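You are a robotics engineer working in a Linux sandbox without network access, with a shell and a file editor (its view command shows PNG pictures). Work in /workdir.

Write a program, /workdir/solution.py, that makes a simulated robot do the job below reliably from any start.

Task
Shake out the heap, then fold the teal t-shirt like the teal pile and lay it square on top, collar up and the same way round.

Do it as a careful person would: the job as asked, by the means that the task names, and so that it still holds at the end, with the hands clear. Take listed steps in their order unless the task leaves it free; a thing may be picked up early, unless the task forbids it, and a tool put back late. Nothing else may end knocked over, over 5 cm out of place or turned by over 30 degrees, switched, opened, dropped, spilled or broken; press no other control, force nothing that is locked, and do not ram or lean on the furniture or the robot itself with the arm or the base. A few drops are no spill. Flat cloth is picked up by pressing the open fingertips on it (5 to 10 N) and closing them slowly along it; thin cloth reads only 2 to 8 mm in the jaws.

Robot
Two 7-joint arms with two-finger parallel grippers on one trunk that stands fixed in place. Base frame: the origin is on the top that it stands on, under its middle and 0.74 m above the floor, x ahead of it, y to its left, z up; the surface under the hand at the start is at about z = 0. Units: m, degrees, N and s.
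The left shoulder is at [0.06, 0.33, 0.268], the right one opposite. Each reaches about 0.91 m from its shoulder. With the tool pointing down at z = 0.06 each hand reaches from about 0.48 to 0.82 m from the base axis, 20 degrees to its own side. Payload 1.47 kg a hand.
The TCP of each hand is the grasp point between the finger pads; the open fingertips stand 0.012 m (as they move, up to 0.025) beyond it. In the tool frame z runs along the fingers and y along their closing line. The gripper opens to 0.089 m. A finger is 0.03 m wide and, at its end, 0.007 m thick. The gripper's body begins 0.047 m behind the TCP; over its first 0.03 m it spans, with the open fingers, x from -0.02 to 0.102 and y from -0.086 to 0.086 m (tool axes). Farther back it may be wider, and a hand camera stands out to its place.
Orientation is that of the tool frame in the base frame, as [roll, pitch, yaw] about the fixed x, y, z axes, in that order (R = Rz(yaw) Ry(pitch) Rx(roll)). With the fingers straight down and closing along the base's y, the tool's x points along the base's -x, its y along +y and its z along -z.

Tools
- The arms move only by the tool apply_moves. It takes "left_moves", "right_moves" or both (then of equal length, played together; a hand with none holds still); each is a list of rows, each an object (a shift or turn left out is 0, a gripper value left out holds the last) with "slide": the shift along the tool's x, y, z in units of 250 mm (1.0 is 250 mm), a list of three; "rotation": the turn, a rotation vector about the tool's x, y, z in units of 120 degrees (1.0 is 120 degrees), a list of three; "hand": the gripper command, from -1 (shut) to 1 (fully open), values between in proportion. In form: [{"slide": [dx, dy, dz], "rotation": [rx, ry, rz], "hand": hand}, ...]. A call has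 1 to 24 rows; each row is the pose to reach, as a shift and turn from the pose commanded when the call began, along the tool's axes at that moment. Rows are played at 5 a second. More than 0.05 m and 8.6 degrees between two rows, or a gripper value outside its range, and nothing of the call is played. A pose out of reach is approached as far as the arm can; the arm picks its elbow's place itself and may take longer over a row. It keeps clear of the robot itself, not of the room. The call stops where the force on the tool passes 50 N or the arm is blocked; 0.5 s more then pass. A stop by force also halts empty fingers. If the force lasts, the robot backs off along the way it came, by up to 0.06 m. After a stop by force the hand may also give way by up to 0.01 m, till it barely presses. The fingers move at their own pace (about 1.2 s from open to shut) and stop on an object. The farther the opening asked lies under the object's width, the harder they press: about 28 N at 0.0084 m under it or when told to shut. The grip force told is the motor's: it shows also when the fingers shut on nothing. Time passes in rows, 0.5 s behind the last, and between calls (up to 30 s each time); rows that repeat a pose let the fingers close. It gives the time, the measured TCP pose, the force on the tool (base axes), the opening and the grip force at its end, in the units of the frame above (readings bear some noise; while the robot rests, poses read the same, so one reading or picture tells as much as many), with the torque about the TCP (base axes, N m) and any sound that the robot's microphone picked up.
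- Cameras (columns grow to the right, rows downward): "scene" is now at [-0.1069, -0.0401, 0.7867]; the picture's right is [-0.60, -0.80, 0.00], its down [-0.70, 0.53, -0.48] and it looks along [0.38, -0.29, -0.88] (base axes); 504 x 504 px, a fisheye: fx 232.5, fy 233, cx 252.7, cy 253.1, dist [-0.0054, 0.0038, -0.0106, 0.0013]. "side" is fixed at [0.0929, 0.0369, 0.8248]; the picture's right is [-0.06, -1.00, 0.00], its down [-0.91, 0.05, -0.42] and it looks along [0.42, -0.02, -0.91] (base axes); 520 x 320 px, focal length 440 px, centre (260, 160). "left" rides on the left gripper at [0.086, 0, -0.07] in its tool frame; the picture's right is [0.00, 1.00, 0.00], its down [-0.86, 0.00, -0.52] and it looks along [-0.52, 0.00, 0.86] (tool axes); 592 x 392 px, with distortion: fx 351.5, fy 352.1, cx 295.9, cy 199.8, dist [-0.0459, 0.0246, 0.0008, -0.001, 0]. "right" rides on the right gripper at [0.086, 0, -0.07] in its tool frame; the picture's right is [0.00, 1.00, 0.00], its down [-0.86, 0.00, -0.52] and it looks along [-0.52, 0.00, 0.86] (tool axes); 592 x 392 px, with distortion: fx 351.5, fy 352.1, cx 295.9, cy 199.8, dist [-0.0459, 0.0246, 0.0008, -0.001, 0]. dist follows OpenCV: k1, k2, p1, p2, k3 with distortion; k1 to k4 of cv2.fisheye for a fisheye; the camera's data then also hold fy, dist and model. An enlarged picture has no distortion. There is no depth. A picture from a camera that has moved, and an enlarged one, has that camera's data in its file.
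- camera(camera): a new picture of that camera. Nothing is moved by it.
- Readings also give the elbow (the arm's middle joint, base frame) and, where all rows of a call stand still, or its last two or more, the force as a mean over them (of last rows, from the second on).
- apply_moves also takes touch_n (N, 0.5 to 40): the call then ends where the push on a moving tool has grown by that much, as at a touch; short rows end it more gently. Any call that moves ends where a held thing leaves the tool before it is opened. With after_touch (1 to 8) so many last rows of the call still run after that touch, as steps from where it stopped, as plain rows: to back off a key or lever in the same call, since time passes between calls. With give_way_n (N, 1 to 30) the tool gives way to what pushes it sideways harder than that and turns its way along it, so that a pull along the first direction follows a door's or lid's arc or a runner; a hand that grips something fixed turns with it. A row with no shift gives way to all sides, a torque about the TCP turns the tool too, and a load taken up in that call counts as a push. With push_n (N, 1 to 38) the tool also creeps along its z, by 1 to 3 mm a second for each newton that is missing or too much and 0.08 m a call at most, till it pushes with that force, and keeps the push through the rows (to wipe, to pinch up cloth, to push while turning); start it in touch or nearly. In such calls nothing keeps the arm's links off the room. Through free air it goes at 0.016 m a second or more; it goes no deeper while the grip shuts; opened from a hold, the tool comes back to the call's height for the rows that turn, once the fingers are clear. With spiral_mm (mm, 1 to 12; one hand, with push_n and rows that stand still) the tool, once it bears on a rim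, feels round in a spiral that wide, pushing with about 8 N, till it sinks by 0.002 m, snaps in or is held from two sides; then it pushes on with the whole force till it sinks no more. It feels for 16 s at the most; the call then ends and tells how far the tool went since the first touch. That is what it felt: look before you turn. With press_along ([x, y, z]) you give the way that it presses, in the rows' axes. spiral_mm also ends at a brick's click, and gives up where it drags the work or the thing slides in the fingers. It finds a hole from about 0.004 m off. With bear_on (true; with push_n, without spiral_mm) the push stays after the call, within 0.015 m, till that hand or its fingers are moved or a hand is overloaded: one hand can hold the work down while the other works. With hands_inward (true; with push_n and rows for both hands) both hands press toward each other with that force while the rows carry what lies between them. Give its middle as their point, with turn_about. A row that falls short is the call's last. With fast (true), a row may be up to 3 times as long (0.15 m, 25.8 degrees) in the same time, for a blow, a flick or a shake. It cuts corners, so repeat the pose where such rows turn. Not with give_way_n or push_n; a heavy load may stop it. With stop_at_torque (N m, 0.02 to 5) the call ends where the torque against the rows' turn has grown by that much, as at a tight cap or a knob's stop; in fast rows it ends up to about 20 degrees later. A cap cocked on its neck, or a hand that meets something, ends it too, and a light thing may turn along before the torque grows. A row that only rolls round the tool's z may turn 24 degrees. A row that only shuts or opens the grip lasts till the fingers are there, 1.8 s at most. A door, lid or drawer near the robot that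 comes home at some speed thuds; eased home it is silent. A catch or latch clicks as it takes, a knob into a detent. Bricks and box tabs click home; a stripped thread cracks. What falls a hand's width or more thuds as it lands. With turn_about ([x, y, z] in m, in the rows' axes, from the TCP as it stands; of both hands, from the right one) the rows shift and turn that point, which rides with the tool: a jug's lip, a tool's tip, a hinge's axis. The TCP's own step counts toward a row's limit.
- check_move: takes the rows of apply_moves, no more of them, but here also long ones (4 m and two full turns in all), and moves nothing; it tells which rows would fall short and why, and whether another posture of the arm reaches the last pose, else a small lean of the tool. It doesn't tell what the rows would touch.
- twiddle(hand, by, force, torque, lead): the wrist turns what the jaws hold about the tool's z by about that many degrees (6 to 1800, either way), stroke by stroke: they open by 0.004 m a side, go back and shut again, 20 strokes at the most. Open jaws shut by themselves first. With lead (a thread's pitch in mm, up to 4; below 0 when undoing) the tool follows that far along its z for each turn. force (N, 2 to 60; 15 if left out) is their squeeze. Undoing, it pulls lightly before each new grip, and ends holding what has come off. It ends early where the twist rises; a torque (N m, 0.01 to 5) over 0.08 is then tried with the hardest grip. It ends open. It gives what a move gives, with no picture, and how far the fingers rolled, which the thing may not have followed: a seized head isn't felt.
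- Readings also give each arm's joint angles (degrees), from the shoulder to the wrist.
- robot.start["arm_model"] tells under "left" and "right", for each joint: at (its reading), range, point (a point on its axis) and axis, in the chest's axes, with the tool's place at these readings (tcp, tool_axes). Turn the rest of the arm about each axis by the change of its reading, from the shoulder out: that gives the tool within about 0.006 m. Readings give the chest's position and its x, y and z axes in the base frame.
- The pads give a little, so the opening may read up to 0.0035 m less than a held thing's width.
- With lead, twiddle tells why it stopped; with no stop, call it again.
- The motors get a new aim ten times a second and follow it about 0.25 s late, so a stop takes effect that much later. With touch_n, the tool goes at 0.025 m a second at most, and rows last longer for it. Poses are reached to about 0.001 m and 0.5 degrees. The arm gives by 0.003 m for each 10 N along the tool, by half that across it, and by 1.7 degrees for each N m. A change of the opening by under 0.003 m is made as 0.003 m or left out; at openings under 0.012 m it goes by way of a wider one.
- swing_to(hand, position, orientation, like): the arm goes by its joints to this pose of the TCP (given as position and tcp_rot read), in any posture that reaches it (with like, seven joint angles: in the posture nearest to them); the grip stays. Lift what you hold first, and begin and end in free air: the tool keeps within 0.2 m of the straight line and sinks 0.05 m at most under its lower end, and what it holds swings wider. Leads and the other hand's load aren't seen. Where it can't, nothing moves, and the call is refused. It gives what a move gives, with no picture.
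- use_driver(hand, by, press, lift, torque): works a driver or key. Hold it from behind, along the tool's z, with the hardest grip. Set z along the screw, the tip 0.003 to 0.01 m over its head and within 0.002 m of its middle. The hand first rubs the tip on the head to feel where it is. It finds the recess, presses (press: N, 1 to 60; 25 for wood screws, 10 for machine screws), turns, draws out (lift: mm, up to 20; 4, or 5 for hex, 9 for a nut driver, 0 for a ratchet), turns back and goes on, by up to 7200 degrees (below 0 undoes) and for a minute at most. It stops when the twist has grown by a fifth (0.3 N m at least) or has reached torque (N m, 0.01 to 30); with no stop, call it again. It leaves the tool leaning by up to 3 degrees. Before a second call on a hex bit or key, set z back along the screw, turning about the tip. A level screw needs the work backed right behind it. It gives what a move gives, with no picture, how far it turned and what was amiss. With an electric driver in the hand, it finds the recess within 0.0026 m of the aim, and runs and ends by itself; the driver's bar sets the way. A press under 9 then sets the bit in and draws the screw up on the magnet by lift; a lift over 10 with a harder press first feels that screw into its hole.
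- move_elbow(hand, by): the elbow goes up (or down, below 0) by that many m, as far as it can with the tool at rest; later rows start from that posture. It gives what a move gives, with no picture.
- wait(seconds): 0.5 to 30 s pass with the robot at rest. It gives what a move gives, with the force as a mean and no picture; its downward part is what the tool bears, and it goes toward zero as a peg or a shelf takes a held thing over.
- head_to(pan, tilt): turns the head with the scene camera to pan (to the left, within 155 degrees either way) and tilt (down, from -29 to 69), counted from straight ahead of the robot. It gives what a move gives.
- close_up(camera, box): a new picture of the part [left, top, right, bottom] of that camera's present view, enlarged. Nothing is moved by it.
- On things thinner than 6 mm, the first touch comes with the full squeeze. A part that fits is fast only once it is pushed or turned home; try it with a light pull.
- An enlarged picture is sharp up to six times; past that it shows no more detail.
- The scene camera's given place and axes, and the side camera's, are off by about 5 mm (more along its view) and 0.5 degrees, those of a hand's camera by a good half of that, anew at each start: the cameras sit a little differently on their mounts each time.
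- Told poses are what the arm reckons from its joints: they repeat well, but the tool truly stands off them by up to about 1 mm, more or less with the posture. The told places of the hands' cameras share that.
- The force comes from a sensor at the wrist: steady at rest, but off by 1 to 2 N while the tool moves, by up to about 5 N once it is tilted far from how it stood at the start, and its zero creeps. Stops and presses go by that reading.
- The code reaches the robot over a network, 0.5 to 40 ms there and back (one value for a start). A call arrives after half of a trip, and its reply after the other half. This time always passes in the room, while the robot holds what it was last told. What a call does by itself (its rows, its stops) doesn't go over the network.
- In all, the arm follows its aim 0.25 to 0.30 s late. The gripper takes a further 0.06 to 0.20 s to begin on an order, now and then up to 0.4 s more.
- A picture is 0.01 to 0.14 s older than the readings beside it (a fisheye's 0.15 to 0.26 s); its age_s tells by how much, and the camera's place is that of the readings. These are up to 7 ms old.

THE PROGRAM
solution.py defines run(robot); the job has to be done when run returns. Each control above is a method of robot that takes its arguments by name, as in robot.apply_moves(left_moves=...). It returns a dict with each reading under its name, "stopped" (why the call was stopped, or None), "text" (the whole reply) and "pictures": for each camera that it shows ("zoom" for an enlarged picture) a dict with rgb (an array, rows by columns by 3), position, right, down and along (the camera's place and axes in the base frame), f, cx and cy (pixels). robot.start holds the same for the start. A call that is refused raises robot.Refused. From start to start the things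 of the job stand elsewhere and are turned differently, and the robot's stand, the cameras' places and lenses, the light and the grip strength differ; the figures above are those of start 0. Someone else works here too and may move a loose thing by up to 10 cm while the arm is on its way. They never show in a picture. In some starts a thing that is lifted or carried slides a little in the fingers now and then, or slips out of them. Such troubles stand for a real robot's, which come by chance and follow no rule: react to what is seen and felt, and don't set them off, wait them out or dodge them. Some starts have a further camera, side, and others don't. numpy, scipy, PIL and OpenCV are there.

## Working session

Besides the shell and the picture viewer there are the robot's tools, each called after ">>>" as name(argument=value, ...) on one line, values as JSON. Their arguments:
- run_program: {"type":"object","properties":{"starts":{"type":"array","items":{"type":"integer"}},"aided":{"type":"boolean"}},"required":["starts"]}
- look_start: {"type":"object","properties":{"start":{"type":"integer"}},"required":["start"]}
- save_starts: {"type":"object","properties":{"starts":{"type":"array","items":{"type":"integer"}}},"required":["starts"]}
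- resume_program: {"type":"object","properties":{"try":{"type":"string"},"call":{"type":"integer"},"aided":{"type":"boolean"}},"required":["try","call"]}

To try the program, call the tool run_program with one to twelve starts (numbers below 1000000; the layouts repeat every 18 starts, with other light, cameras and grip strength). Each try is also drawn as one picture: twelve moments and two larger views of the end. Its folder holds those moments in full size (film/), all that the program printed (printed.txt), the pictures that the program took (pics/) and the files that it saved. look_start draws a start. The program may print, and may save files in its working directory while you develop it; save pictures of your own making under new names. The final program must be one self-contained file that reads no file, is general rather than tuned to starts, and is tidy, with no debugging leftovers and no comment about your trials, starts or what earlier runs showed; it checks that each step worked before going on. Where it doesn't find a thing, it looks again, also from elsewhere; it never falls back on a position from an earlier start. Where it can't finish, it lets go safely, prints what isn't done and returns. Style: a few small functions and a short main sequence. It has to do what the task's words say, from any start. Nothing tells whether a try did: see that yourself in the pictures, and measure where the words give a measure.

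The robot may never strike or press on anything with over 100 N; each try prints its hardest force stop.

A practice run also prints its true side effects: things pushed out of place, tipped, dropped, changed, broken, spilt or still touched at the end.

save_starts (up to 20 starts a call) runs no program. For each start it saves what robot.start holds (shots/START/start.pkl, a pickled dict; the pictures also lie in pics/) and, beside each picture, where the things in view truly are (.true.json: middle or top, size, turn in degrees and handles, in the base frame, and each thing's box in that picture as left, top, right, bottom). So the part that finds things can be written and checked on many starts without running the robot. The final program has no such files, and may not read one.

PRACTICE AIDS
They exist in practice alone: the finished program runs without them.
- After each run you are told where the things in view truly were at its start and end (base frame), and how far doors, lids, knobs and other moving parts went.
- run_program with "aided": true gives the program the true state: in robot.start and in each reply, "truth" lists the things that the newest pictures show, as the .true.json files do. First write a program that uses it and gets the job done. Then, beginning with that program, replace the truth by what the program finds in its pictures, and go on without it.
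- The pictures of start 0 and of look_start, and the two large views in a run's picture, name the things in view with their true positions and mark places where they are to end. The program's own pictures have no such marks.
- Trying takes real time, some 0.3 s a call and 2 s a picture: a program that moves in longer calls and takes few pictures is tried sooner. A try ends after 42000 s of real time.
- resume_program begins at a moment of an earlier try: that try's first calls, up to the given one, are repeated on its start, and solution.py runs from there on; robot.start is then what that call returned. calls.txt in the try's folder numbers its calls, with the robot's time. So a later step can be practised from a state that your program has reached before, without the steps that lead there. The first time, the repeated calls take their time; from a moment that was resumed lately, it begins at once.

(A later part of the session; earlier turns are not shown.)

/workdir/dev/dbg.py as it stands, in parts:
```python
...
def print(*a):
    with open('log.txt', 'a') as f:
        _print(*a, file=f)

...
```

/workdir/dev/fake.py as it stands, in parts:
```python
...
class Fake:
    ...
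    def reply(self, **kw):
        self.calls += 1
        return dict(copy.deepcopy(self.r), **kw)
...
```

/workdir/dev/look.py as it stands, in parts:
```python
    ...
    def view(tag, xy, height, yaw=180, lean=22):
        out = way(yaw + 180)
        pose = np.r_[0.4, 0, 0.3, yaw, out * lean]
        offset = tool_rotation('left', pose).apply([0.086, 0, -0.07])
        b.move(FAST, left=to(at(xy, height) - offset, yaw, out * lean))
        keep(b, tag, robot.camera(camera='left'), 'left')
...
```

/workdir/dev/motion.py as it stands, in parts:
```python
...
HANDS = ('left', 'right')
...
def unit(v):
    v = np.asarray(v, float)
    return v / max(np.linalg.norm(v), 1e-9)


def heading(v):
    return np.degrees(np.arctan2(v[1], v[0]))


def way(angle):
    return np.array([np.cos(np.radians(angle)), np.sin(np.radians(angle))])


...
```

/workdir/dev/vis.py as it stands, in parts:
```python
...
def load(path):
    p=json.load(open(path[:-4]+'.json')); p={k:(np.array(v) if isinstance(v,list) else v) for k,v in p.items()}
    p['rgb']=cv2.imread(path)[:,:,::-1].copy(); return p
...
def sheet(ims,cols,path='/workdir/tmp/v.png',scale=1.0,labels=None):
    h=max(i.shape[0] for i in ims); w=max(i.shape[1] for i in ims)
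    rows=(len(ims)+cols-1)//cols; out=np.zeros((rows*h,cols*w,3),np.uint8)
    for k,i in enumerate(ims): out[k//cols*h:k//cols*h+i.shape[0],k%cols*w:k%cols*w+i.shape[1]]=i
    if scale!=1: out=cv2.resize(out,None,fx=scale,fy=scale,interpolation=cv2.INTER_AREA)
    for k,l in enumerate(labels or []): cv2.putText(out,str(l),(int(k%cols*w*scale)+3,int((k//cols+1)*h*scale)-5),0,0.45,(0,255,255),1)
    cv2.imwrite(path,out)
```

View /workdir/tmp/v.png

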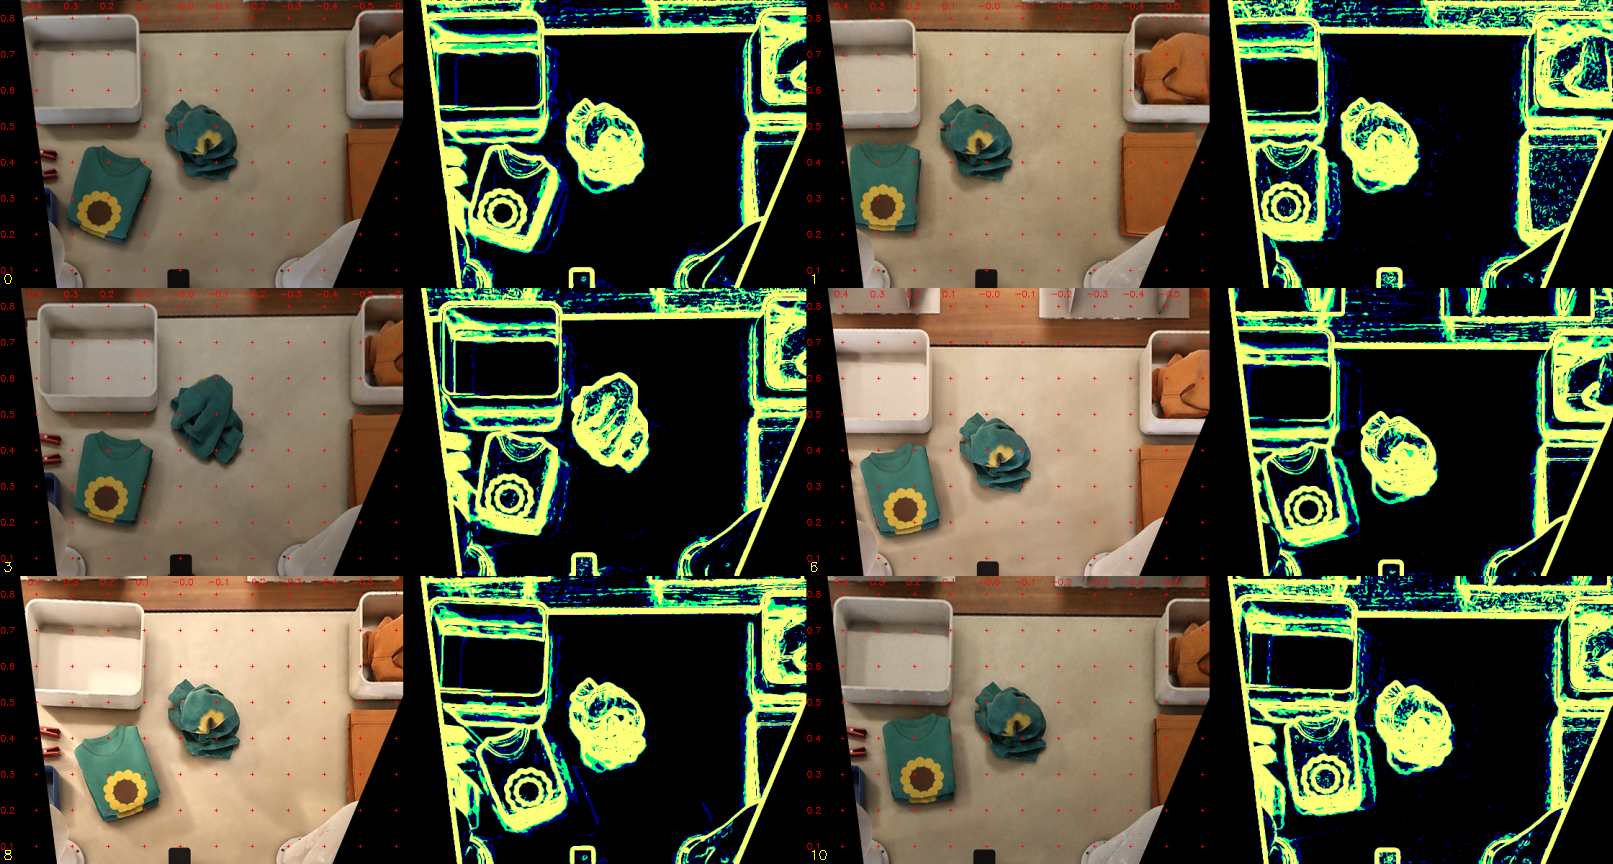

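```bash
cd /workdir && cat > dev/see.py <<'E'


# ---------------------------------------------------------------- seeing

CELL = 0.002         # pictures are laid out on a level grid of such cells
GRID = np.array([0.08, -0.62]) + CELL * np.indices((390, 580)).transpose(1, 2, 0)
FLAT = 0.004         # height of cloth that lies flat on the table


def project(picture, points):
    """Pixels at which points of the base frame show."""
    x, y, z = ((points - picture['position']) @ np.array(picture[axis]) for axis in ('right', 'down', 'along'))
    x, y = x / np.maximum(z, 1e-3), y / np.maximum(z, 1e-3)
    if picture.get('dist') is not None:
        k1, k2, p1, p2, k3 = picture['dist']
        r = np.minimum(x * x + y * y, 1.5)
        radial = 1 + r * (k1 + r * (k2 + r * k3))
        x, y = x * (radial + 2 * p1 * y + 2 * p2 * x) + p2 * r, y * (radial + 2 * p2 * x + 2 * p1 * y) + p1 * r
    return np.stack([picture['f'] * x + picture['cx'], picture.get('fy', picture['f']) * y + picture['cy']], -1)


def grown(mask, by):
    return cv2.distanceTransform((~mask).astype(np.uint8), cv2.DIST_L2, 5) * CELL <= by


def around(xy, radius):
    return ((GRID - xy) ** 2).sum(-1) < radius ** 2


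class View:
    """The upper share of a picture as it lies on the level plane at height z."""

    def __init__(self, picture, z=FLAT, share=1.0):
        rgb = cv2.GaussianBlur(picture['rgb'][:int(share * len(picture['rgb']))].astype(np.float32), (0, 0), 0.8)
        pixels = project(picture, np.dstack([GRID, np.full(GRID.shape[:2], z)])).astype(np.float32)
        self.rgb = cv2.remap(rgb, pixels, None, cv2.INTER_LINEAR)
        self.seen = ((pixels > 1) & (pixels < np.array(rgb.shape[1::-1]) - 2)).all(-1)
        r, g, b = np.moveaxis(self.rgb, -1, 0)
        self.teal = (g > 1.22 * r + 2) & (g > 0.7 * b)
        self.yellow = (g > 1.8 * b + 10) & (r > g) & (r < 1.45 * g)

    def garments(self, without=False):
        """The pieces of teal cloth in view, the largest first."""
        cloth = ((self.teal | self.yellow) & ~np.array(without)).astype(np.uint8)
        cloth = cv2.morphologyEx(cv2.morphologyEx(cloth, cv2.MORPH_OPEN, np.ones((2, 2))), cv2.MORPH_CLOSE, np.ones((3, 3)))
        contours = sorted(cv2.findContours(cloth, cv2.RETR_EXTERNAL, cv2.CHAIN_APPROX_NONE)[0], key=cv2.contourArea, reverse=True)
        found = [Garment(self, c) for c in contours if cv2.contourArea(c) * CELL ** 2 > 0.012]
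        return [g for g in found if self.teal[g.mask].mean() > 0.5]


class Garment:
    """A piece of cloth in a view: its outline, its middle and the middle of its print, if that shows."""

    def __init__(self, view, contour):
        self.view = view
        self.mask = cv2.drawContours(np.zeros(view.teal.shape, np.uint8), [contour], 0, 1, -1) > 0
        self.outline = GRID[contour[:, 0, 1], contour[:, 0, 0]]
        self.middle, self.area = GRID[self.mask].mean(0), self.mask.sum() * CELL ** 2
        yellow = GRID[view.yellow & self.mask]
        self.motif = yellow.mean(0) if len(yellow) * CELL ** 2 > 0.001 else None
        if self.motif is not None:
            self.motif = np.array(cv2.minEnclosingCircle(yellow[np.linalg.norm(yellow - self.motif, axis=1) < 0.075].astype(np.float32))[0])

    def box(self):
        """Middle, sides and heading of the first side of the smallest rectangle round it."""
        return cv2.minAreaRect(self.outline.astype(np.float32))

    def ends(self):
        """Two spots just inside the ends of its longest diameter."""
        hull = cv2.convexHull(self.outline.astype(np.float32))[:, 0]
        tips = hull[list(divmod(np.linalg.norm(hull[:, None] - hull, axis=2).argmax(), len(hull)))]
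        return [tip + 0.023 * unit(GRID[self.mask & around(tip, 0.03)].mean(0) - tip) for tip in tips]


class Body:
    """Hem and sides of a shirt that lies open, neck toward the heading angle; u runs to the neck and v to the left."""

    def __init__(self, outline, angle):
        for _ in range(3):
            self.along, self.across = way(angle), way(angle + 90)
            u, v = outline @ self.along, outline @ self.across
            lower = (u > u.min() + 0.05) & (u < u.min() + 0.55 * np.ptp(u))
            middle, half = (v[lower].max() + v[lower].min()) / 2, np.ptp(v[lower]) / 2
            hem = (u < u.mean()) & (abs(v - middle) < half - 0.035)
            edges = [(v[hem], u[hem])] + [(u[lower & (side * (v - middle) > 0)], v[lower & (side * (v - middle) > 0)]) for side in (1, -1)]
            if min(len(a) for a, _ in edges) < 20:
                self.fault = np.inf
                return
            lines = [np.polyfit(a, b, 1) for a, b in edges]
            angle += np.degrees(np.arctan(lines[1][0] + lines[2][0])) / 2
        self.hem, self.sides = lines[0], {1: lines[1], -1: lines[2]}
        self.u, self.v = u, v
        self.width = np.linalg.norm(self.corner(1) - self.corner(-1))
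        self.fault = (np.mean([np.std(b - np.polyval(line, a)) for (a, b), line in zip(edges, lines)])
                      + 0.01 * abs(lines[0][0]) + 0.01 * abs(lines[1][0] - lines[2][0]))

    def point(self, u, v):
        return u * self.along + v * self.across

    def corner(self, side):
        (a, b), (c, d) = self.hem, self.sides[side]
        u = (a * d + b) / (1 - a * c)
        return self.point(u, c * u + d)
E
cat > dev/t1.py <<'E'
import sys,glob,pickle,time; sys.path.insert(0,'/workdir/dev')
exec(open('/workdir/dev/motion.py').read()+open('/workdir/dev/see.py').read())
import vis
def show(view,marks=(),lines=(),crop=(0.12,0.78,-0.52,0.4)):
    im=view.rgb[:,:,::-1].copy(); im=np.clip(im*min(2.5,190/np.percentile(im[view.seen],90)),0,255).astype(np.uint8)
    px=lambda q:tuple(int(round(t)) for t in ((np.array(q)-GRID[0,0])/CELL)[::-1])
    for g in view.garments():
        for q in g.outline: im[px(q)[::-1]]=(0,0,255)
    for a,b in lines: cv2.line(im,px(a),px(b),(255,255,0),1)
    for m in marks:
        if m is not None: cv2.circle(im,px(m),2,(255,0,255),-1)
    (j0,i0),(j1,i1)=px((crop[0],crop[2])),px((crop[1],crop[3]))
    return im[i0:i1,j0:j1][::-1,::-1].copy()
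E
cat > dev/t2.py <<'E'
exec(open('/workdir/dev/t1.py').read())
ims=[];lab=[]
for s in range(12):
    p,tr,r=pickle.load(open(f'/workdir/runs/013_start{s}/a_head.pkl','rb'))
    t=time.time(); v=View(p); gs=v.garments(); dt=time.time()-t
    print(s,round(dt,2),[(np.round(g.middle,3).tolist(),round(g.area,4),round(g.area/np.prod(g.box()[1]),2)) for g in gs])
    ims.append(show(v,[g.motif for g in gs],crop=(0.12,0.66,-0.22,0.42))); lab.append(s)
    p,tr,r=pickle.load(open(f'/workdir/runs/013_start{s}/c_heap.pkl','rb'))
    v=View(p); sh=[x for x in tr if x['name']=='teal t-shirt'][0]
    g=min(v.garments(),key=lambda g:np.linalg.norm(g.middle-sh['centre'][:2])); e=g.ends()
    print('   ',[np.round(min((x-np.array(c[:2]) for x in e),key=np.linalg.norm),3).tolist() for c in sh['own_corners'][2:]])
    ims.append(show(v,e,crop=(0.12,0.66,-0.22,0.42))); lab.append(s)
vis.sheet(ims,6,labels=lab,scale=0.85)
E
python dev/t2.py
```

```text
0 0.02 [([0.313, 0.203], np.float64(0.0418), np.float64(0.9)), ([0.457, -0.058], np.float64(0.0298), np.float64(0.71))]
    [[0.0, 0.004], [0.004, -0.0]]
1 0.02 [([0.334, 0.284], np.float64(0.042), np.float64(0.9)), ([0.458, 0.03], np.float64(0.0296), np.float64(0.71))]
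    [[-0.006, 0.005], [-0.001, 0.001]]
2 0.02 [([0.34, 0.18], np.float64(0.0409), np.float64(0.9)), ([0.459, -0.073], np.float64(0.0297), np.float64(0.71))]
    [[0.002, 0.005], [0.007, 0.001]]
3 0.02 [([0.322, 0.191], np.float64(0.0414), np.float64(0.9)), ([0.485, -0.076], np.float64(0.0329), np.float64(0.73))]
    [[0.006, -0.002], [-0.002, -0.001]]
4 0.01 [([0.331, 0.184], np.float64(0.0414), np.float64(0.91)), ([0.453, -0.065], np.float64(0.0291), np.float64(0.71))]
    [[-0.002, 0.002], [0.003, -0.001]]
5 0.02 [([0.283, 0.201], np.float64(0.0407), np.float64(0.91)), ([0.441, -0.07], np.float64(0.0289), np.float64(0.71))]
    [[-0.004, 0.005], [0.003, 0.001]]
6 0.02 [([0.288, 0.238], np.float64(0.0405), np.float64(0.91)), ([0.39, -0.023], np.float64(0.0282), np.float64(0.71))]
    [[-0.006, 0.001], [-0.0, -0.002]]
7 0.02 [([0.288, 0.277], np.float64(0.0384), np.float64(0.85)), ([0.443, 0.023], np.float64(0.0289), np.float64(0.71))]
    [[0.004, 0.005], [0.007, 0.001]]
8 0.01 [([0.302, 0.173], np.float64(0.0411), np.float64(0.92)), ([0.449, -0.066], np.float64(0.0289), np.float64(0.7))]
    [[-0.002, 0.005], [0.004, 0.002]]
9 0.02 [([0.34, 0.201], np.float64(0.0425), np.float64(0.92)), ([0.461, -0.077], np.float64(0.0306), np.float64(0.72))]
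    [[-0.002, -0.0], [0.0, -0.003]]
10 0.02 [([0.342, 0.186], np.float64(0.0414), np.float64(0.92)), ([0.441, -0.066], np.float64(0.0291), np.float64(0.71))]
    [[0.006, 0.005], [0.012, 0.002]]
11 0.02 [([0.333, 0.217], np.float64(0.0418), np.float64(0.9)), ([0.475, -0.065], np.float64(0.0322), np.float64(0.73))]
    [[0.008, 0.001], [0.002, 0.002]]
```

View /workdir/tmp/v.png

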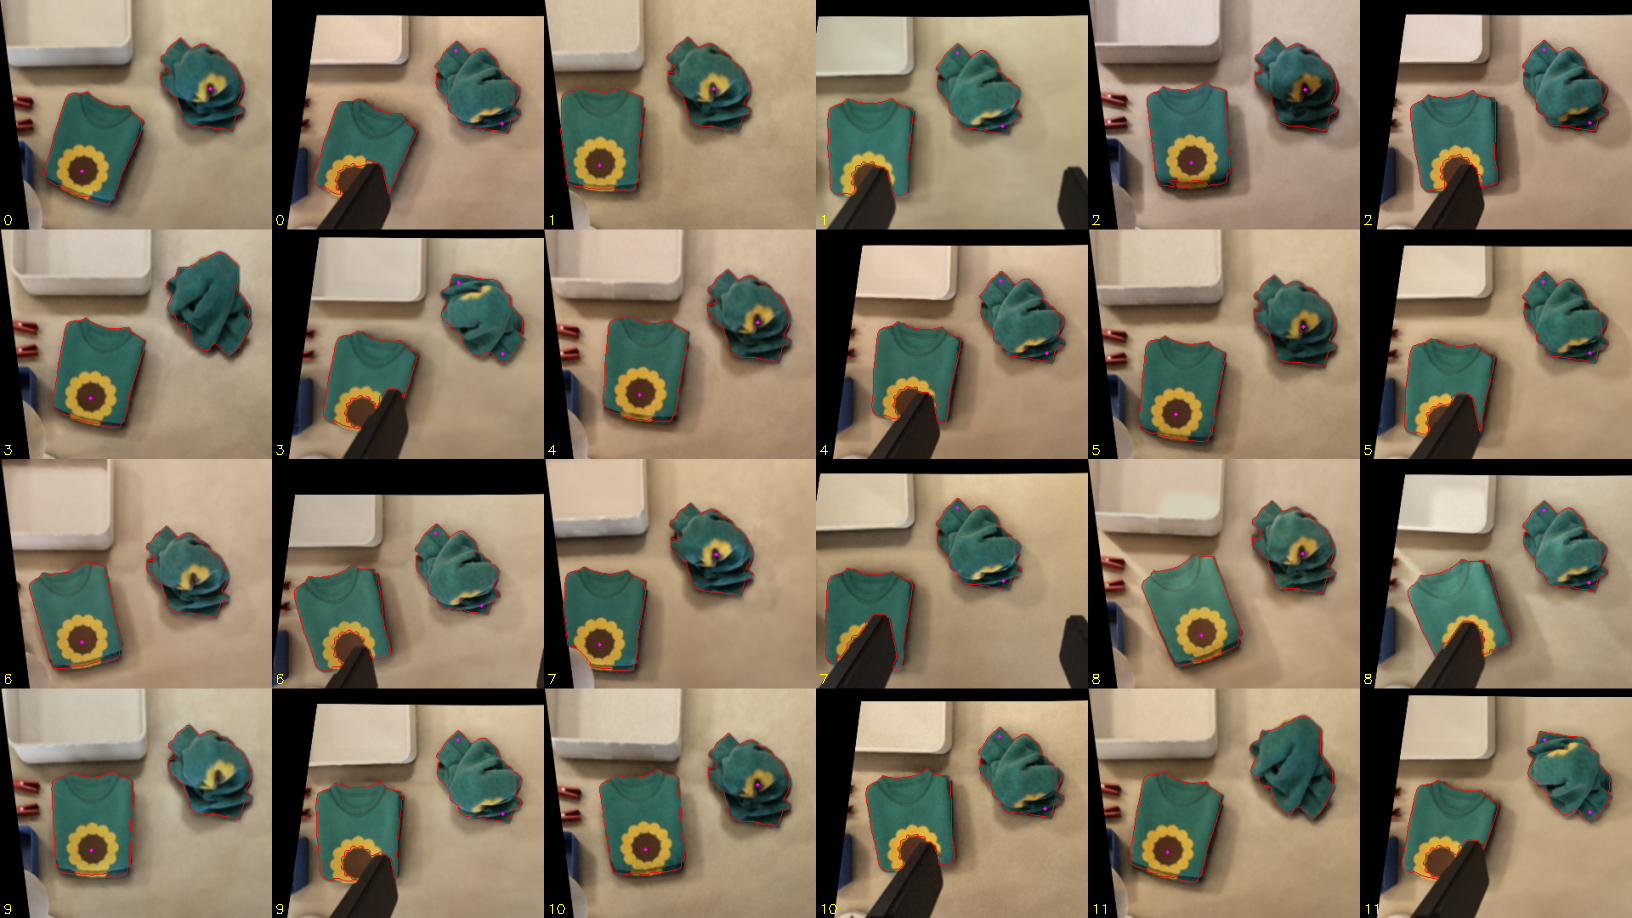

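```bash
cd /workdir && cat > dev/t3.py <<'E'
exec(open('/workdir/dev/t1.py').read())
def camera_error(reply, hand, pictures):
    picture = pictures[-1]
    bright = cv2.GaussianBlur(np.max([p['rgb'].max(2) for p in pictures], 0).astype(np.float32), (0, 0), 1)
    dark = np.clip(3 - bright / np.percentile(bright, 3) , -1, 1).astype(np.float32)
    tool = Rot.from_euler('xyz', reply[hand + '_tcp_rot'], degrees=True)
    rays=[]
    for side in (1, -1):
        half = reply[hand + '_gripper_width'] / 2
        finger = reply[hand + '_position'] + tool.apply([(x, side * (half + y), z) for x in (-0.015, 0.015) for y in (0, 0.007) for z in (0.012, -0.02)])
        pixels = project(picture, finger)
        shape = cv2.fillConvexPoly(np.zeros(dark.shape, np.float32), cv2.convexHull(np.round(pixels).astype(np.int32)), 1)
        shape = 2 * shape - cv2.dilate(shape, np.ones((13, 13)))
        u, v = np.round(pixels[4]).astype(int)
        score = cv2.matchTemplate(dark[v - 35:v + 90, u - 65:u + 65], shape[v - 10:v + 65, u - 40:u + 40], cv2.TM_CCORR)
        rays.append(np.array(cv2.minMaxLoc(score)[3]) - 25)
        DBG.append((dark[v - 35:v + 90, u - 65:u + 65].copy(), shape[v - 35:v + 90, u - 65:u + 65], rays[-1]))
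    return rays
DBG=[];R=[]
for s in range(12):
    st=pickle.load(open(f'/workdir/shots/{s}/start.pkl','rb'))
    for h in HANDS:
        p,tr,r=pickle.load(open(f'/workdir/runs/013_start{s}/a_{h}.pkl','rb'))
        p0=dict(rgb=cv2.imread(f'/workdir/runs/013_start{s}/pics/000_{h}.png')[:,:,::-1])
        R.append(np.ravel(camera_error(r,h,[p0,p])))
R=np.array(R); print(R.T); print(R.mean(0), R.std(0), (R[:,0]-R[:,2]).std(), (R[:,1]-R[:,3]).std())
ims=[]
for d,sh,o in DBG:
    im=np.dstack([((1-d)*127).astype(np.uint8)]*3); m=np.roll((sh>0).astype(np.uint8),o[::-1],(0,1))
    cv2.drawContours(im,cv2.findContours(m,0,1)[0],-1,(0,0,255),1); ims.append(im)
vis.sheet(ims,12)
E
python dev/t3.py
```

```text
[[ -5  -3  -3  -8   1  11  -1   0  -2   2  -6   7   1  -1   0  13  -3  -5
    6  14  -2   3  -2   3]
 [  3   6   7   9   2   5   9   7   0  -3   0  -1   6   4 -11 -11  -2   2
    6   5 -18   4  -3   0]
 [-15  -4  -7 -10  -3   6  15  -3  -6   2 -11 -20   1   5  -9  -9  -4  -1
   -2   3  -6  -7  -2  -5]
 [  3   6   7   9   4   6  10   6  -1  -4   0   0   7   5 -10  -9  -2  -1
    6   6 -17   5  -5  -1]]
[ 0.83333333  1.08333333 -3.83333333  1.25      ] [5.66176258 6.54418741 7.09851315 6.50160237] 8.309967241545273 1.178511301977579
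```

View /workdir/tmp/v.png

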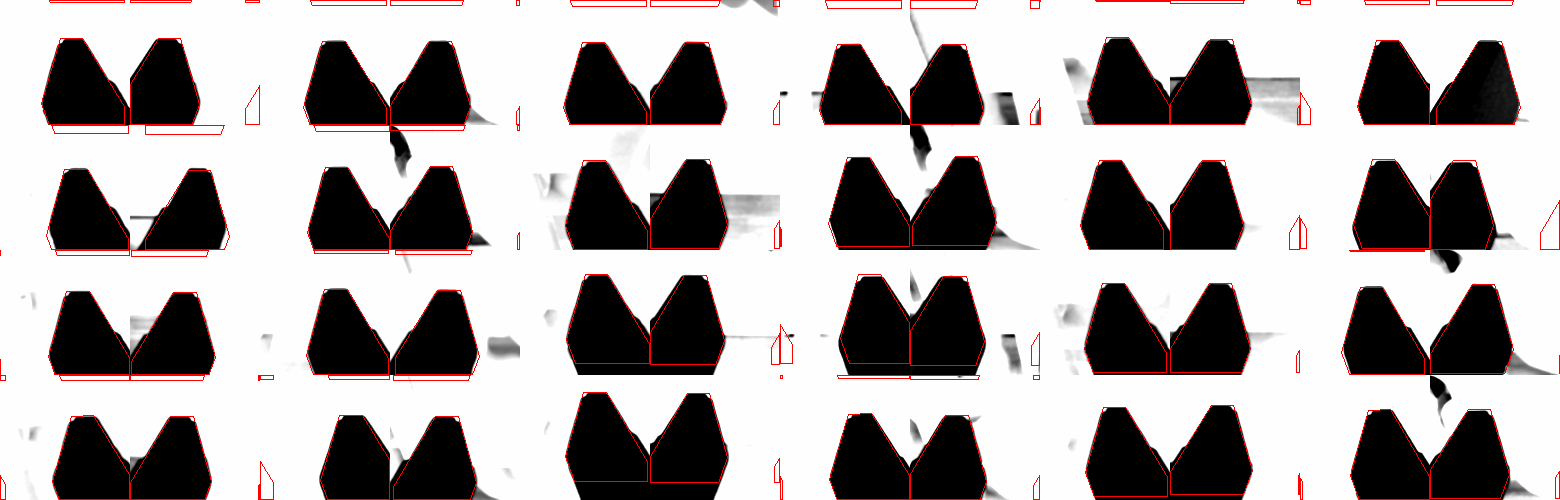

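```bash
cd /workdir && cat >> dev/see.py <<'E'


def camera_error(reply, hand, pictures):
    """How far the hand's camera sits off its told place (in its own axes), by where the open fingers show.

    The last picture belongs to reply; the others, of other backgrounds, help to tell the fingers from dark things."""
    picture = pictures[-1]
    bright = cv2.GaussianBlur(np.max([p['rgb'].max(2) for p in pictures], 0).astype(np.float32), (0, 0), 1)
    dark = np.clip(3 - bright / (np.percentile(bright, 3) + 1), -1, 1).astype(np.float32)
    tool = Rot.from_euler('xyz', reply[hand + '_tcp_rot'], degrees=True)
    half = reply[hand + '_gripper_width'] / 2
    slopes, shifts = [], []
    for side in (1, -1):
        finger = reply[hand + '_position'] + tool.apply(
            [(x, side * (half + y), z) for x in (0.015, -0.015) for y in (0, 0.008) for z in (0.012, -0.02)])
        pixels = project(picture, finger)
        shape = cv2.fillConvexPoly(np.zeros_like(dark), cv2.convexHull(np.round(pixels).astype(np.int32)), 1)
        shape = 2 * shape - cv2.dilate(shape, np.ones((13, 13)))
        u, v = np.round(pixels[0]).astype(int)
        score = cv2.matchTemplate(dark[v - 38:v + 93, u - 68:u + 68], shape[v - 10:v + 65, u - 40:u + 40], cv2.TM_CCORR)
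        shifts += list(np.array(cv2.minMaxLoc(score)[3]) - 28)
        slopes += list((project(picture, finger[0] - 0.001 * camera_axes(picture)) - pixels[0]).T / 0.001)
    error, misfit = np.linalg.lstsq(np.array(slopes), np.array(shifts, float), rcond=None)[:2]
    return error if misfit.sum() < 16 else np.zeros(3)


def camera_axes(picture):
    return np.array([picture[axis] for axis in ('right', 'down', 'along')])
E
cat > dev/t3.py <<'E'
exec(open('/workdir/dev/t1.py').read())
E_={};raw=[];cal=[]
for s in range(12):
    for h in HANDS:
        p,tr,r=pickle.load(open(f'/workdir/runs/013_start{s}/a_{h}.pkl','rb'))
        p0=dict(rgb=cv2.imread(f'/workdir/runs/013_start{s}/pics/000_{h}.png')[:,:,::-1])
        E_[s,h]=camera_error(r,h,[p0,p])
    if s in(3,11): continue
    for out,k in((raw,0),(cal,1)):
        row=[]
        for t,h,idx in(('c_heap','left',(2,3)),('c_heap2','left',(2,3)),('d_left','left',(2,)),('d_right','right',(3,))):
            p,tr,r=pickle.load(open(f'/workdir/runs/013_start{s}/{t}.pkl','rb'))
            p=dict(p,position=p['position']+k*E_[s,h]@camera_axes(p))
            v=View(p); sh=[x for x in tr if x['name']=='teal t-shirt'][0]
            for i in idx:
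                c=np.array(sh['own_corners'][i][:2]); d=unit([1,0] if i==2 else [-1,-1])
                P=GRID[v.teal&around(c,0.04)]; q=P@d
                row+=list(P[np.argsort(q)[-12:]].mean(0)-c)
        out.append(row)
print(np.round(np.array(list(E_.values()))*1000,1).T)
for o in(raw,cal): print(np.round(np.mean(o,0)*1000,1),'\n',np.round(np.std(o,0)*1000,1))
E
python dev/t3.py
```

```text
[[ 3.1  0.9  1.6  2.8  0.3 -2.6 -2.2  0.5  1.2 -0.6  2.7  2.1 -0.3 -0.6
   1.4 -0.5  1.1  0.9 -0.8 -2.6  1.3  0.7  0.5 -0. ]
 [-0.9 -2.4 -2.5 -3.2 -1.3 -2.1 -4.2 -2.4 -0.2  0.5 -0.3  1.2 -2.7 -2.5
   3.4  4.2  0.1 -1.  -1.7 -1.6  5.1 -1.3  0.4 -0.1]
 [ 3.  -0.7  0.8  0.   0.8  1.1 -5.9  0.4  0.7 -0.7  1.1  9.3 -0.7 -2.9
   2.6  7.8 -0.4 -2.2  2.6  3.3  0.7  3.  -1.1  2.2]]
[ 17.8   1.5 -14.6 -14.1  18.3   0.7 -14.3 -14.8  13.   -0.1 -19.1 -15.3] 
 [3.7 2.  3.5 1.9 2.5 2.  2.7 2.3 2.8 2.1 2.8 1.9]
[ 17.4   0.3 -14.5 -15.   17.1  -0.2 -14.7 -15.6  13.3  -1.5 -19.1 -15.2] 
 [1.9 1.8 2.  1.3 1.6 1.4 1.3 1.2 0.9 0.8 0.8 0.5]
```

```bash
cd /workdir && cat >> dev/see.py <<'E'


def find_body(garment):
    """The best fit of hem and sides, or None where the shirt doesn't lie that open."""
    fits = [b for b in (Body(garment.outline, angle) for angle in range(0, 360, 15)) if b.fault < 0.008 and 0.14 < b.width < 0.38]
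    if garment.motif is not None:
        fits = [b for b in fits if (garment.motif - b.corner(1)) @ b.along > 0.52 * np.ptp(b.u)]
    return min(fits, key=lambda b: b.fault, default=None)
E
cat > dev/t4.py <<'E'
exec(open('/workdir/dev/t1.py').read())
ims=[];lab=[]
fs=[]
for g in sys.argv[1].split(','): fs+=sorted(glob.glob('/workdir/runs/'+g+'.pkl'))
for f in fs:
    p,tr,r=pickle.load(open(f,'rb'))
    v=View(p); sh=[x for x in tr if x['name']=='teal t-shirt'][0]
    g=min(v.garments(),key=lambda g:np.linalg.norm(g.middle-sh['centre'][:2]))
    t=time.time(); b=find_body(g); dt=time.time()-t
    name=f.split('runs/')[1][:-4].replace('start','')
    lines=[];marks=[g.motif]
    if b:
        L,R=b.corner(1),b.corner(-1)
        lines=[(L,R)]+[(b.corner(s),b.point(b.u.max(),np.polyval(b.sides[s],b.u.max()))) for s in(1,-1)]
        m=g.motif if g.motif is not None else g.middle
        print(name,'fault %.4f w %.3f head %.1f len %.3f'%(b.fault,b.width,heading(b.along),b.u.max()-(L+R)/2@b.along),'motif d %.3f offs %.3f %.3f area %.3f'%(b.u.max()-m@b.along,(L-m)@b.across,(R-m)@b.across,g.area), 'dt %.2f'%dt)
    else: print(name,None)
    ims.append(show(v,marks,lines,crop=(0.12,0.76,-0.5,0.2))); lab.append(name)
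vis.sheet(ims,int(sys.argv[2]),labels=lab,scale=float(sys.argv[3]))
E
python dev/t4.py '012*/s*laid1,012*/s*laid2,012*/s*tucked' 6 0.8
```

```text
012_0/s02_laid1 fault 0.0029 w 0.329 head -87.8 len 0.251 motif d 0.128 offs 0.160 -0.169 area 0.080 dt 0.01
012_1/s02_laid1 fault 0.0024 w 0.327 head -93.6 len 0.265 motif d 0.034 offs 0.125 -0.202 area 0.083 dt 0.01
012_11/s02_laid1 fault 0.0016 w 0.318 head 7.8 len 0.317 motif d 0.057 offs 0.161 -0.157 area 0.097 dt 0.01
012_12/s02_laid1 fault 0.0015 w 0.319 head 5.0 len 0.309 motif d 0.053 offs 0.158 -0.160 area 0.096 dt 0.01
012_16/s02_laid1 fault 0.0016 w 0.322 head 7.6 len 0.311 motif d 0.053 offs 0.162 -0.160 area 0.097 dt 0.01
012_3/s02_laid1 fault 0.0012 w 0.319 head 7.3 len 0.318 motif d 0.054 offs 0.159 -0.160 area 0.097 dt 0.01
012_0/s06_laid2 fault 0.0038 w 0.320 head 23.2 len 0.397 motif d 0.176 offs 0.157 -0.160 area 0.131 dt 0.01
012_1/s06_laid2 fault 0.0029 w 0.289 head 23.9 len 0.392 motif d 0.171 offs 0.135 -0.153 area 0.121 dt 0.01
012_11/s06_laid2 fault 0.0016 w 0.317 head 26.3 len 0.414 motif d 0.185 offs 0.161 -0.156 area 0.133 dt 0.01
012_12/s06_laid2 fault 0.0016 w 0.314 head 29.8 len 0.431 motif d 0.180 offs 0.154 -0.160 area 0.139 dt 0.01
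012_16/s06_laid2 fault 0.0011 w 0.323 head 30.0 len 0.436 motif d 0.180 offs 0.161 -0.162 area 0.146 dt 0.01
012_3/s06_laid2 fault 0.0018 w 0.317 head 30.0 len 0.429 motif d 0.183 offs 0.155 -0.162 area 0.140 dt 0.01
012_0/s11_tucked None
012_0/s16_tucked None
012_1/s11_tucked fault 0.0037 w 0.245 head 27.4 len 0.388 motif d 0.168 offs 0.087 -0.158 area 0.100 dt 0.01
012_1/s16_tucked fault 0.0033 w 0.177 head 27.5 len 0.388 motif d 0.162 offs 0.102 -0.075 area 0.069 dt 0.01
012_11/s11_tucked fault 0.0024 w 0.258 head 25.7 len 0.420 motif d 0.181 offs 0.098 -0.159 area 0.110 dt 0.01
012_11/s16_tucked fault 0.0016 w 0.192 head 28.8 len 0.420 motif d 0.177 offs 0.126 -0.066 area 0.080 dt 0.01
012_12/s11_tucked fault 0.0009 w 0.251 head 31.0 len 0.433 motif d 0.173 offs 0.098 -0.153 area 0.112 dt 0.01
012_12/s16_tucked fault 0.0017 w 0.211 head 30.9 len 0.432 motif d 0.171 offs 0.111 -0.100 area 0.084 dt 0.01
012_16/s11_tucked fault 0.0010 w 0.251 head 29.6 len 0.434 motif d 0.178 offs 0.090 -0.161 area 0.111 dt 0.01
012_16/s16_tucked fault 0.0051 w 0.176 head 23.8 len 0.434 motif d 0.174 offs 0.071 -0.104 area 0.100 dt 0.01
012_3/s11_tucked fault 0.0020 w 0.266 head 34.7 len 0.434 motif d 0.179 offs 0.117 -0.149 area 0.114 dt 0.01
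012_3/s16_tucked fault 0.0026 w 0.206 head 31.7 len 0.434 motif d 0.178 offs 0.120 -0.086 area 0.083 dt 0.01
```

View /workdir/tmp/v.png

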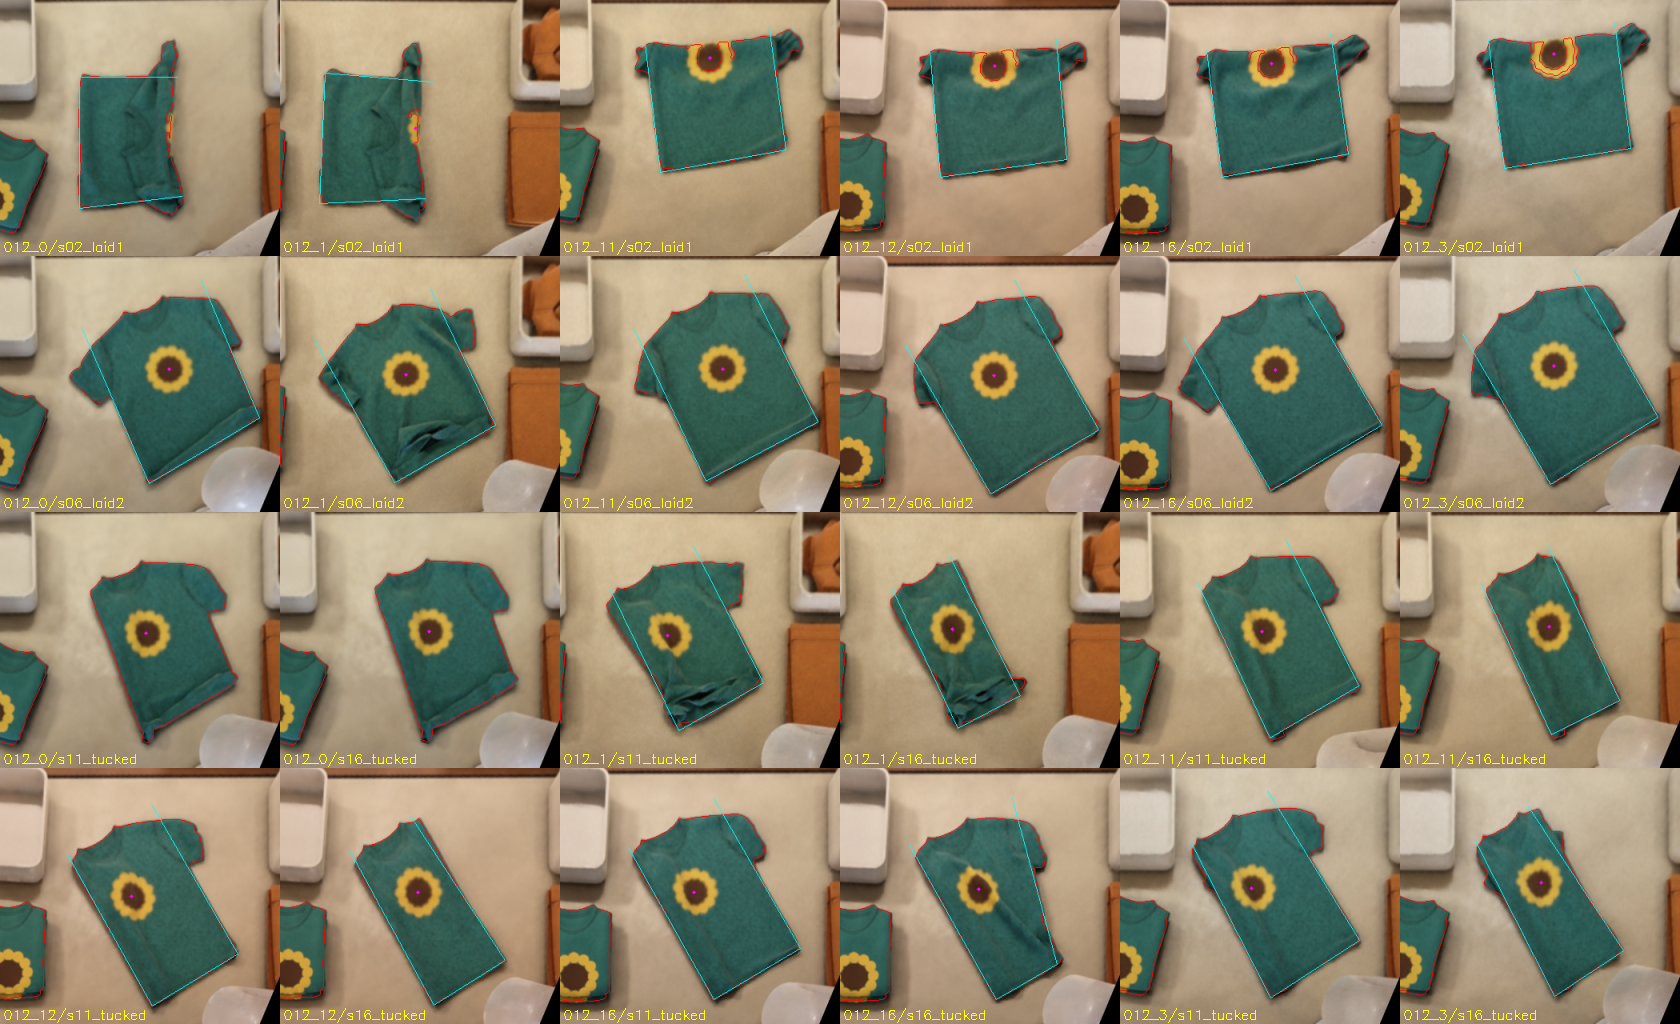

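```bash
cd /workdir
python - <<'E'
s=open('/workdir/dev/see.py').read()
s=s.replace("cv2.MORPH_CLOSE, np.ones((3, 3)))","cv2.MORPH_CLOSE, np.ones((5, 5)))").replace("cv2.morphologyEx(cv2.morphologyEx(cloth, cv2.MORPH_OPEN, np.ones((2, 2))),","cv2.morphologyEx(cv2.medianBlur(cloth, 3),")
s+='''

def offset(view, guide, spot, radius):
    """The shift from where the guide view has the cloth round spot to where this view has it, and how well they then agree."""
    near = view.seen & around(spot, radius)
    if near.sum() * CELL ** 2 < radius ** 2:
        return np.zeros(2), 0.0
    j, i, wide, high = cv2.boundingRect(near.astype(np.uint8))
    span = 18
    patch = (near * (2.0 * view.teal - 1)).astype(np.float32)[i:i + high, j:j + wide]
    field = np.pad(2.0 * guide.teal - 1, span).astype(np.float32)[i:i + high + 2 * span, j:j + wide + 2 * span]
    shifts = (span - np.indices((2 * span + 1,) * 2).reshape(2, -1).T) * CELL
    score = cv2.matchTemplate(field, patch, cv2.TM_CCORR).ravel() / near.sum() - 0.3 * np.linalg.norm(shifts, axis=1)
    return shifts[score >= score.max() - 0.002].mean(0), score.max()
'''
open('/workdir/dev/see.py','w').write(s)
E
cat > dev/t5.py <<'E'
exec(open('/workdir/dev/t1.py').read())
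for s in range(12):
    E_={}
    for h in HANDS:
        p,tr,r=pickle.load(open(f'/workdir/runs/013_start{s}/a_{h}.pkl','rb'))
        p0=dict(rgb=cv2.imread(f'/workdir/runs/013_start{s}/pics/000_{h}.png')[:,:,::-1])
        E_[h]=camera_error(r,h,[p0,p])
    def get(t,h):
        p,tr,r=pickle.load(open(f'/workdir/runs/013_start{s}/{t}.pkl','rb'))
        return dict(p,position=p['position']+E_[h]@camera_axes(p)),tr
    p,tr=get('c_heap','left'); guide=View(p); sh=[x for x in tr if x['name']=='teal t-shirt'][0]
    g=min(guide.garments(),key=lambda g:np.linalg.norm(g.middle-sh['centre'][:2])); e=sorted(g.ends(),key=lambda q:-q[1])
    out=[]
    for h,spot in zip(HANDS,e):
        v=View(get('d_'+h,h)[0],share=0.57)
        for rad in (0.04,0.06):
            sft,sc=offset(v,guide,spot,rad); out+=[np.round(sft*1000).tolist(),round(float(sc),2)]
        out.append(np.round(1000*min((spot-np.array(c[:2]) for c in sh['own_corners'][2:]),key=np.linalg.norm)).tolist())
    print(s,*out)
print()
for f in sorted(glob.glob('/workdir/runs/008*/s01_hang1.pkl')+glob.glob('/workdir/runs/006*/s*hang1.pkl')):
    p,tr,r=pickle.load(open(f,'rb')); v=View(p,0.27)
    c=(np.array(r['left_position'])+r['right_position'])/2
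    print(f[14:],np.round(c,2),(v.yellow&around(c[:2],0.14)).sum()*CELL**2,(v.teal&around(c[:2],0.14)).sum()*CELL**2)
E
python dev/t5.py
```

```text
0 [-6.0, 0.0] 0.95 [-6.0, 0.0] 0.95 [-2.0, -2.0] [-4.0, 3.0] 0.78 [-4.0, 2.0] 0.79 [4.0, -4.0]
1 [-2.0, -2.0] 0.94 [-4.0, -4.0] 0.94 [-6.0, 1.0] [0.0, 1.0] 0.8 [-2.0, -2.0] 0.78 [-0.0, -2.0]
2 [-10.0, -2.0] 0.95 [-11.0, -4.0] 0.94 [0.0, 3.0] [-8.0, 1.0] 0.75 [-9.0, 0.0] 0.78 [6.0, -1.0]
3 [-1.0, 2.0] 0.83 [0.0, 2.0] 0.79 [3.0, -0.0] [0.0, 4.0] 0.96 [2.0, 5.0] 0.94 [8.0, -2.0]
4 [-4.0, -2.0] 0.95 [-4.0, -2.0] 0.94 [-4.0, -1.0] [-4.0, 2.0] 0.78 [-4.0, 2.0] 0.79 [2.0, -4.0]
5 [-4.0, 0.0] 0.95 [-6.0, -2.0] 0.94 [-4.0, -0.0] [0.0, 3.0] 0.81 [-1.0, 2.0] 0.8 [1.0, -3.0]
6 [-4.0, -2.0] 0.95 [-4.0, -2.0] 0.94 [-6.0, -0.0] [-2.0, 2.0] 0.81 [-2.0, 2.0] 0.8 [0.0, -3.0]
7 [-4.0, -2.0] 0.95 [-5.0, -3.0] 0.94 [-2.0, 1.0] [-4.0, 0.0] 0.79 [-4.0, 0.0] 0.79 [2.0, -2.0]
8 [-6.0, -4.0] 0.95 [-6.0, -4.0] 0.94 [-6.0, 2.0] [-4.0, -2.0] 0.77 [-4.0, -2.0] 0.79 [2.0, -0.0]
9 [-6.0, -2.0] 0.95 [-6.0, -2.0] 0.94 [-6.0, -1.0] [-2.0, 2.0] 0.82 [-2.0, 2.0] 0.81 [-0.0, -4.0]
10 [-6.0, -4.0] 0.95 [-6.0, -4.0] 0.95 [-2.0, 2.0] [-6.0, -2.0] 0.75 [-6.0, -2.0] 0.78 [4.0, -1.0]
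11 [0.0, 1.0] 0.8 [0.0, 1.0] 0.78 [-0.0, -1.0] [2.0, 4.0] 0.97 [2.0, 4.0] 0.95 [8.0, -3.0]

008_start0/s01_hang1.pkl [ 0.46 -0.2   0.4 ] 0.00218 0.05304
008_start1/s01_hang1.pkl [ 0.46 -0.1   0.4 ] 0.00228 0.051552
008_start11/s01_hang1.pkl [ 0.46 -0.2   0.4 ] 0.003968 0.044384
008_start12/s01_hang1.pkl [ 0.46 -0.2   0.4 ] 0.005612 0.044039999999999996
008_start3/s01_hang1.pkl [ 0.46 -0.2   0.4 ] 0.0055439999999999994 0.044567999999999997
008_start9/s01_hang1.pkl [ 0.46 -0.2   0.4 ] 0.0005679999999999999 0.055628
```

```bash
cd /workdir && cat > dev/t6.py <<'E'
exec(open('/workdir/dev/t1.py').read())
ims=[];lab=[]
for f in sorted(glob.glob('/workdir/runs/008*/s01_hang1.pkl')+glob.glob('/workdir/runs/012*/s*hang2.pkl')):
    p,tr,r=pickle.load(open(f,'rb'))
    L,R=np.array(r['left_position']),np.array(r['right_position'])
    a,z=np.meshgrid(np.arange(-0.05,0.42,0.002),np.arange(0.05,-0.4,-0.002))
    P=L+a[...,None]*unit(R-L)+z[...,None]*[0,0,1]
    im=cv2.remap(p['rgb'][:,:,::-1].copy(),project(p,P).astype(np.float32),None,1)
    im=np.clip(im*1.4,0,255).astype(np.uint8)
    for k in range(0,5): cv2.line(im,(0,25+50*k),(8,25+50*k),(0,0,255))
    ims.append(im); lab.append(f[14:-4])
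vis.sheet(ims,6,labels=lab)
E
python dev/t6.py
```

```text
(no output)
```

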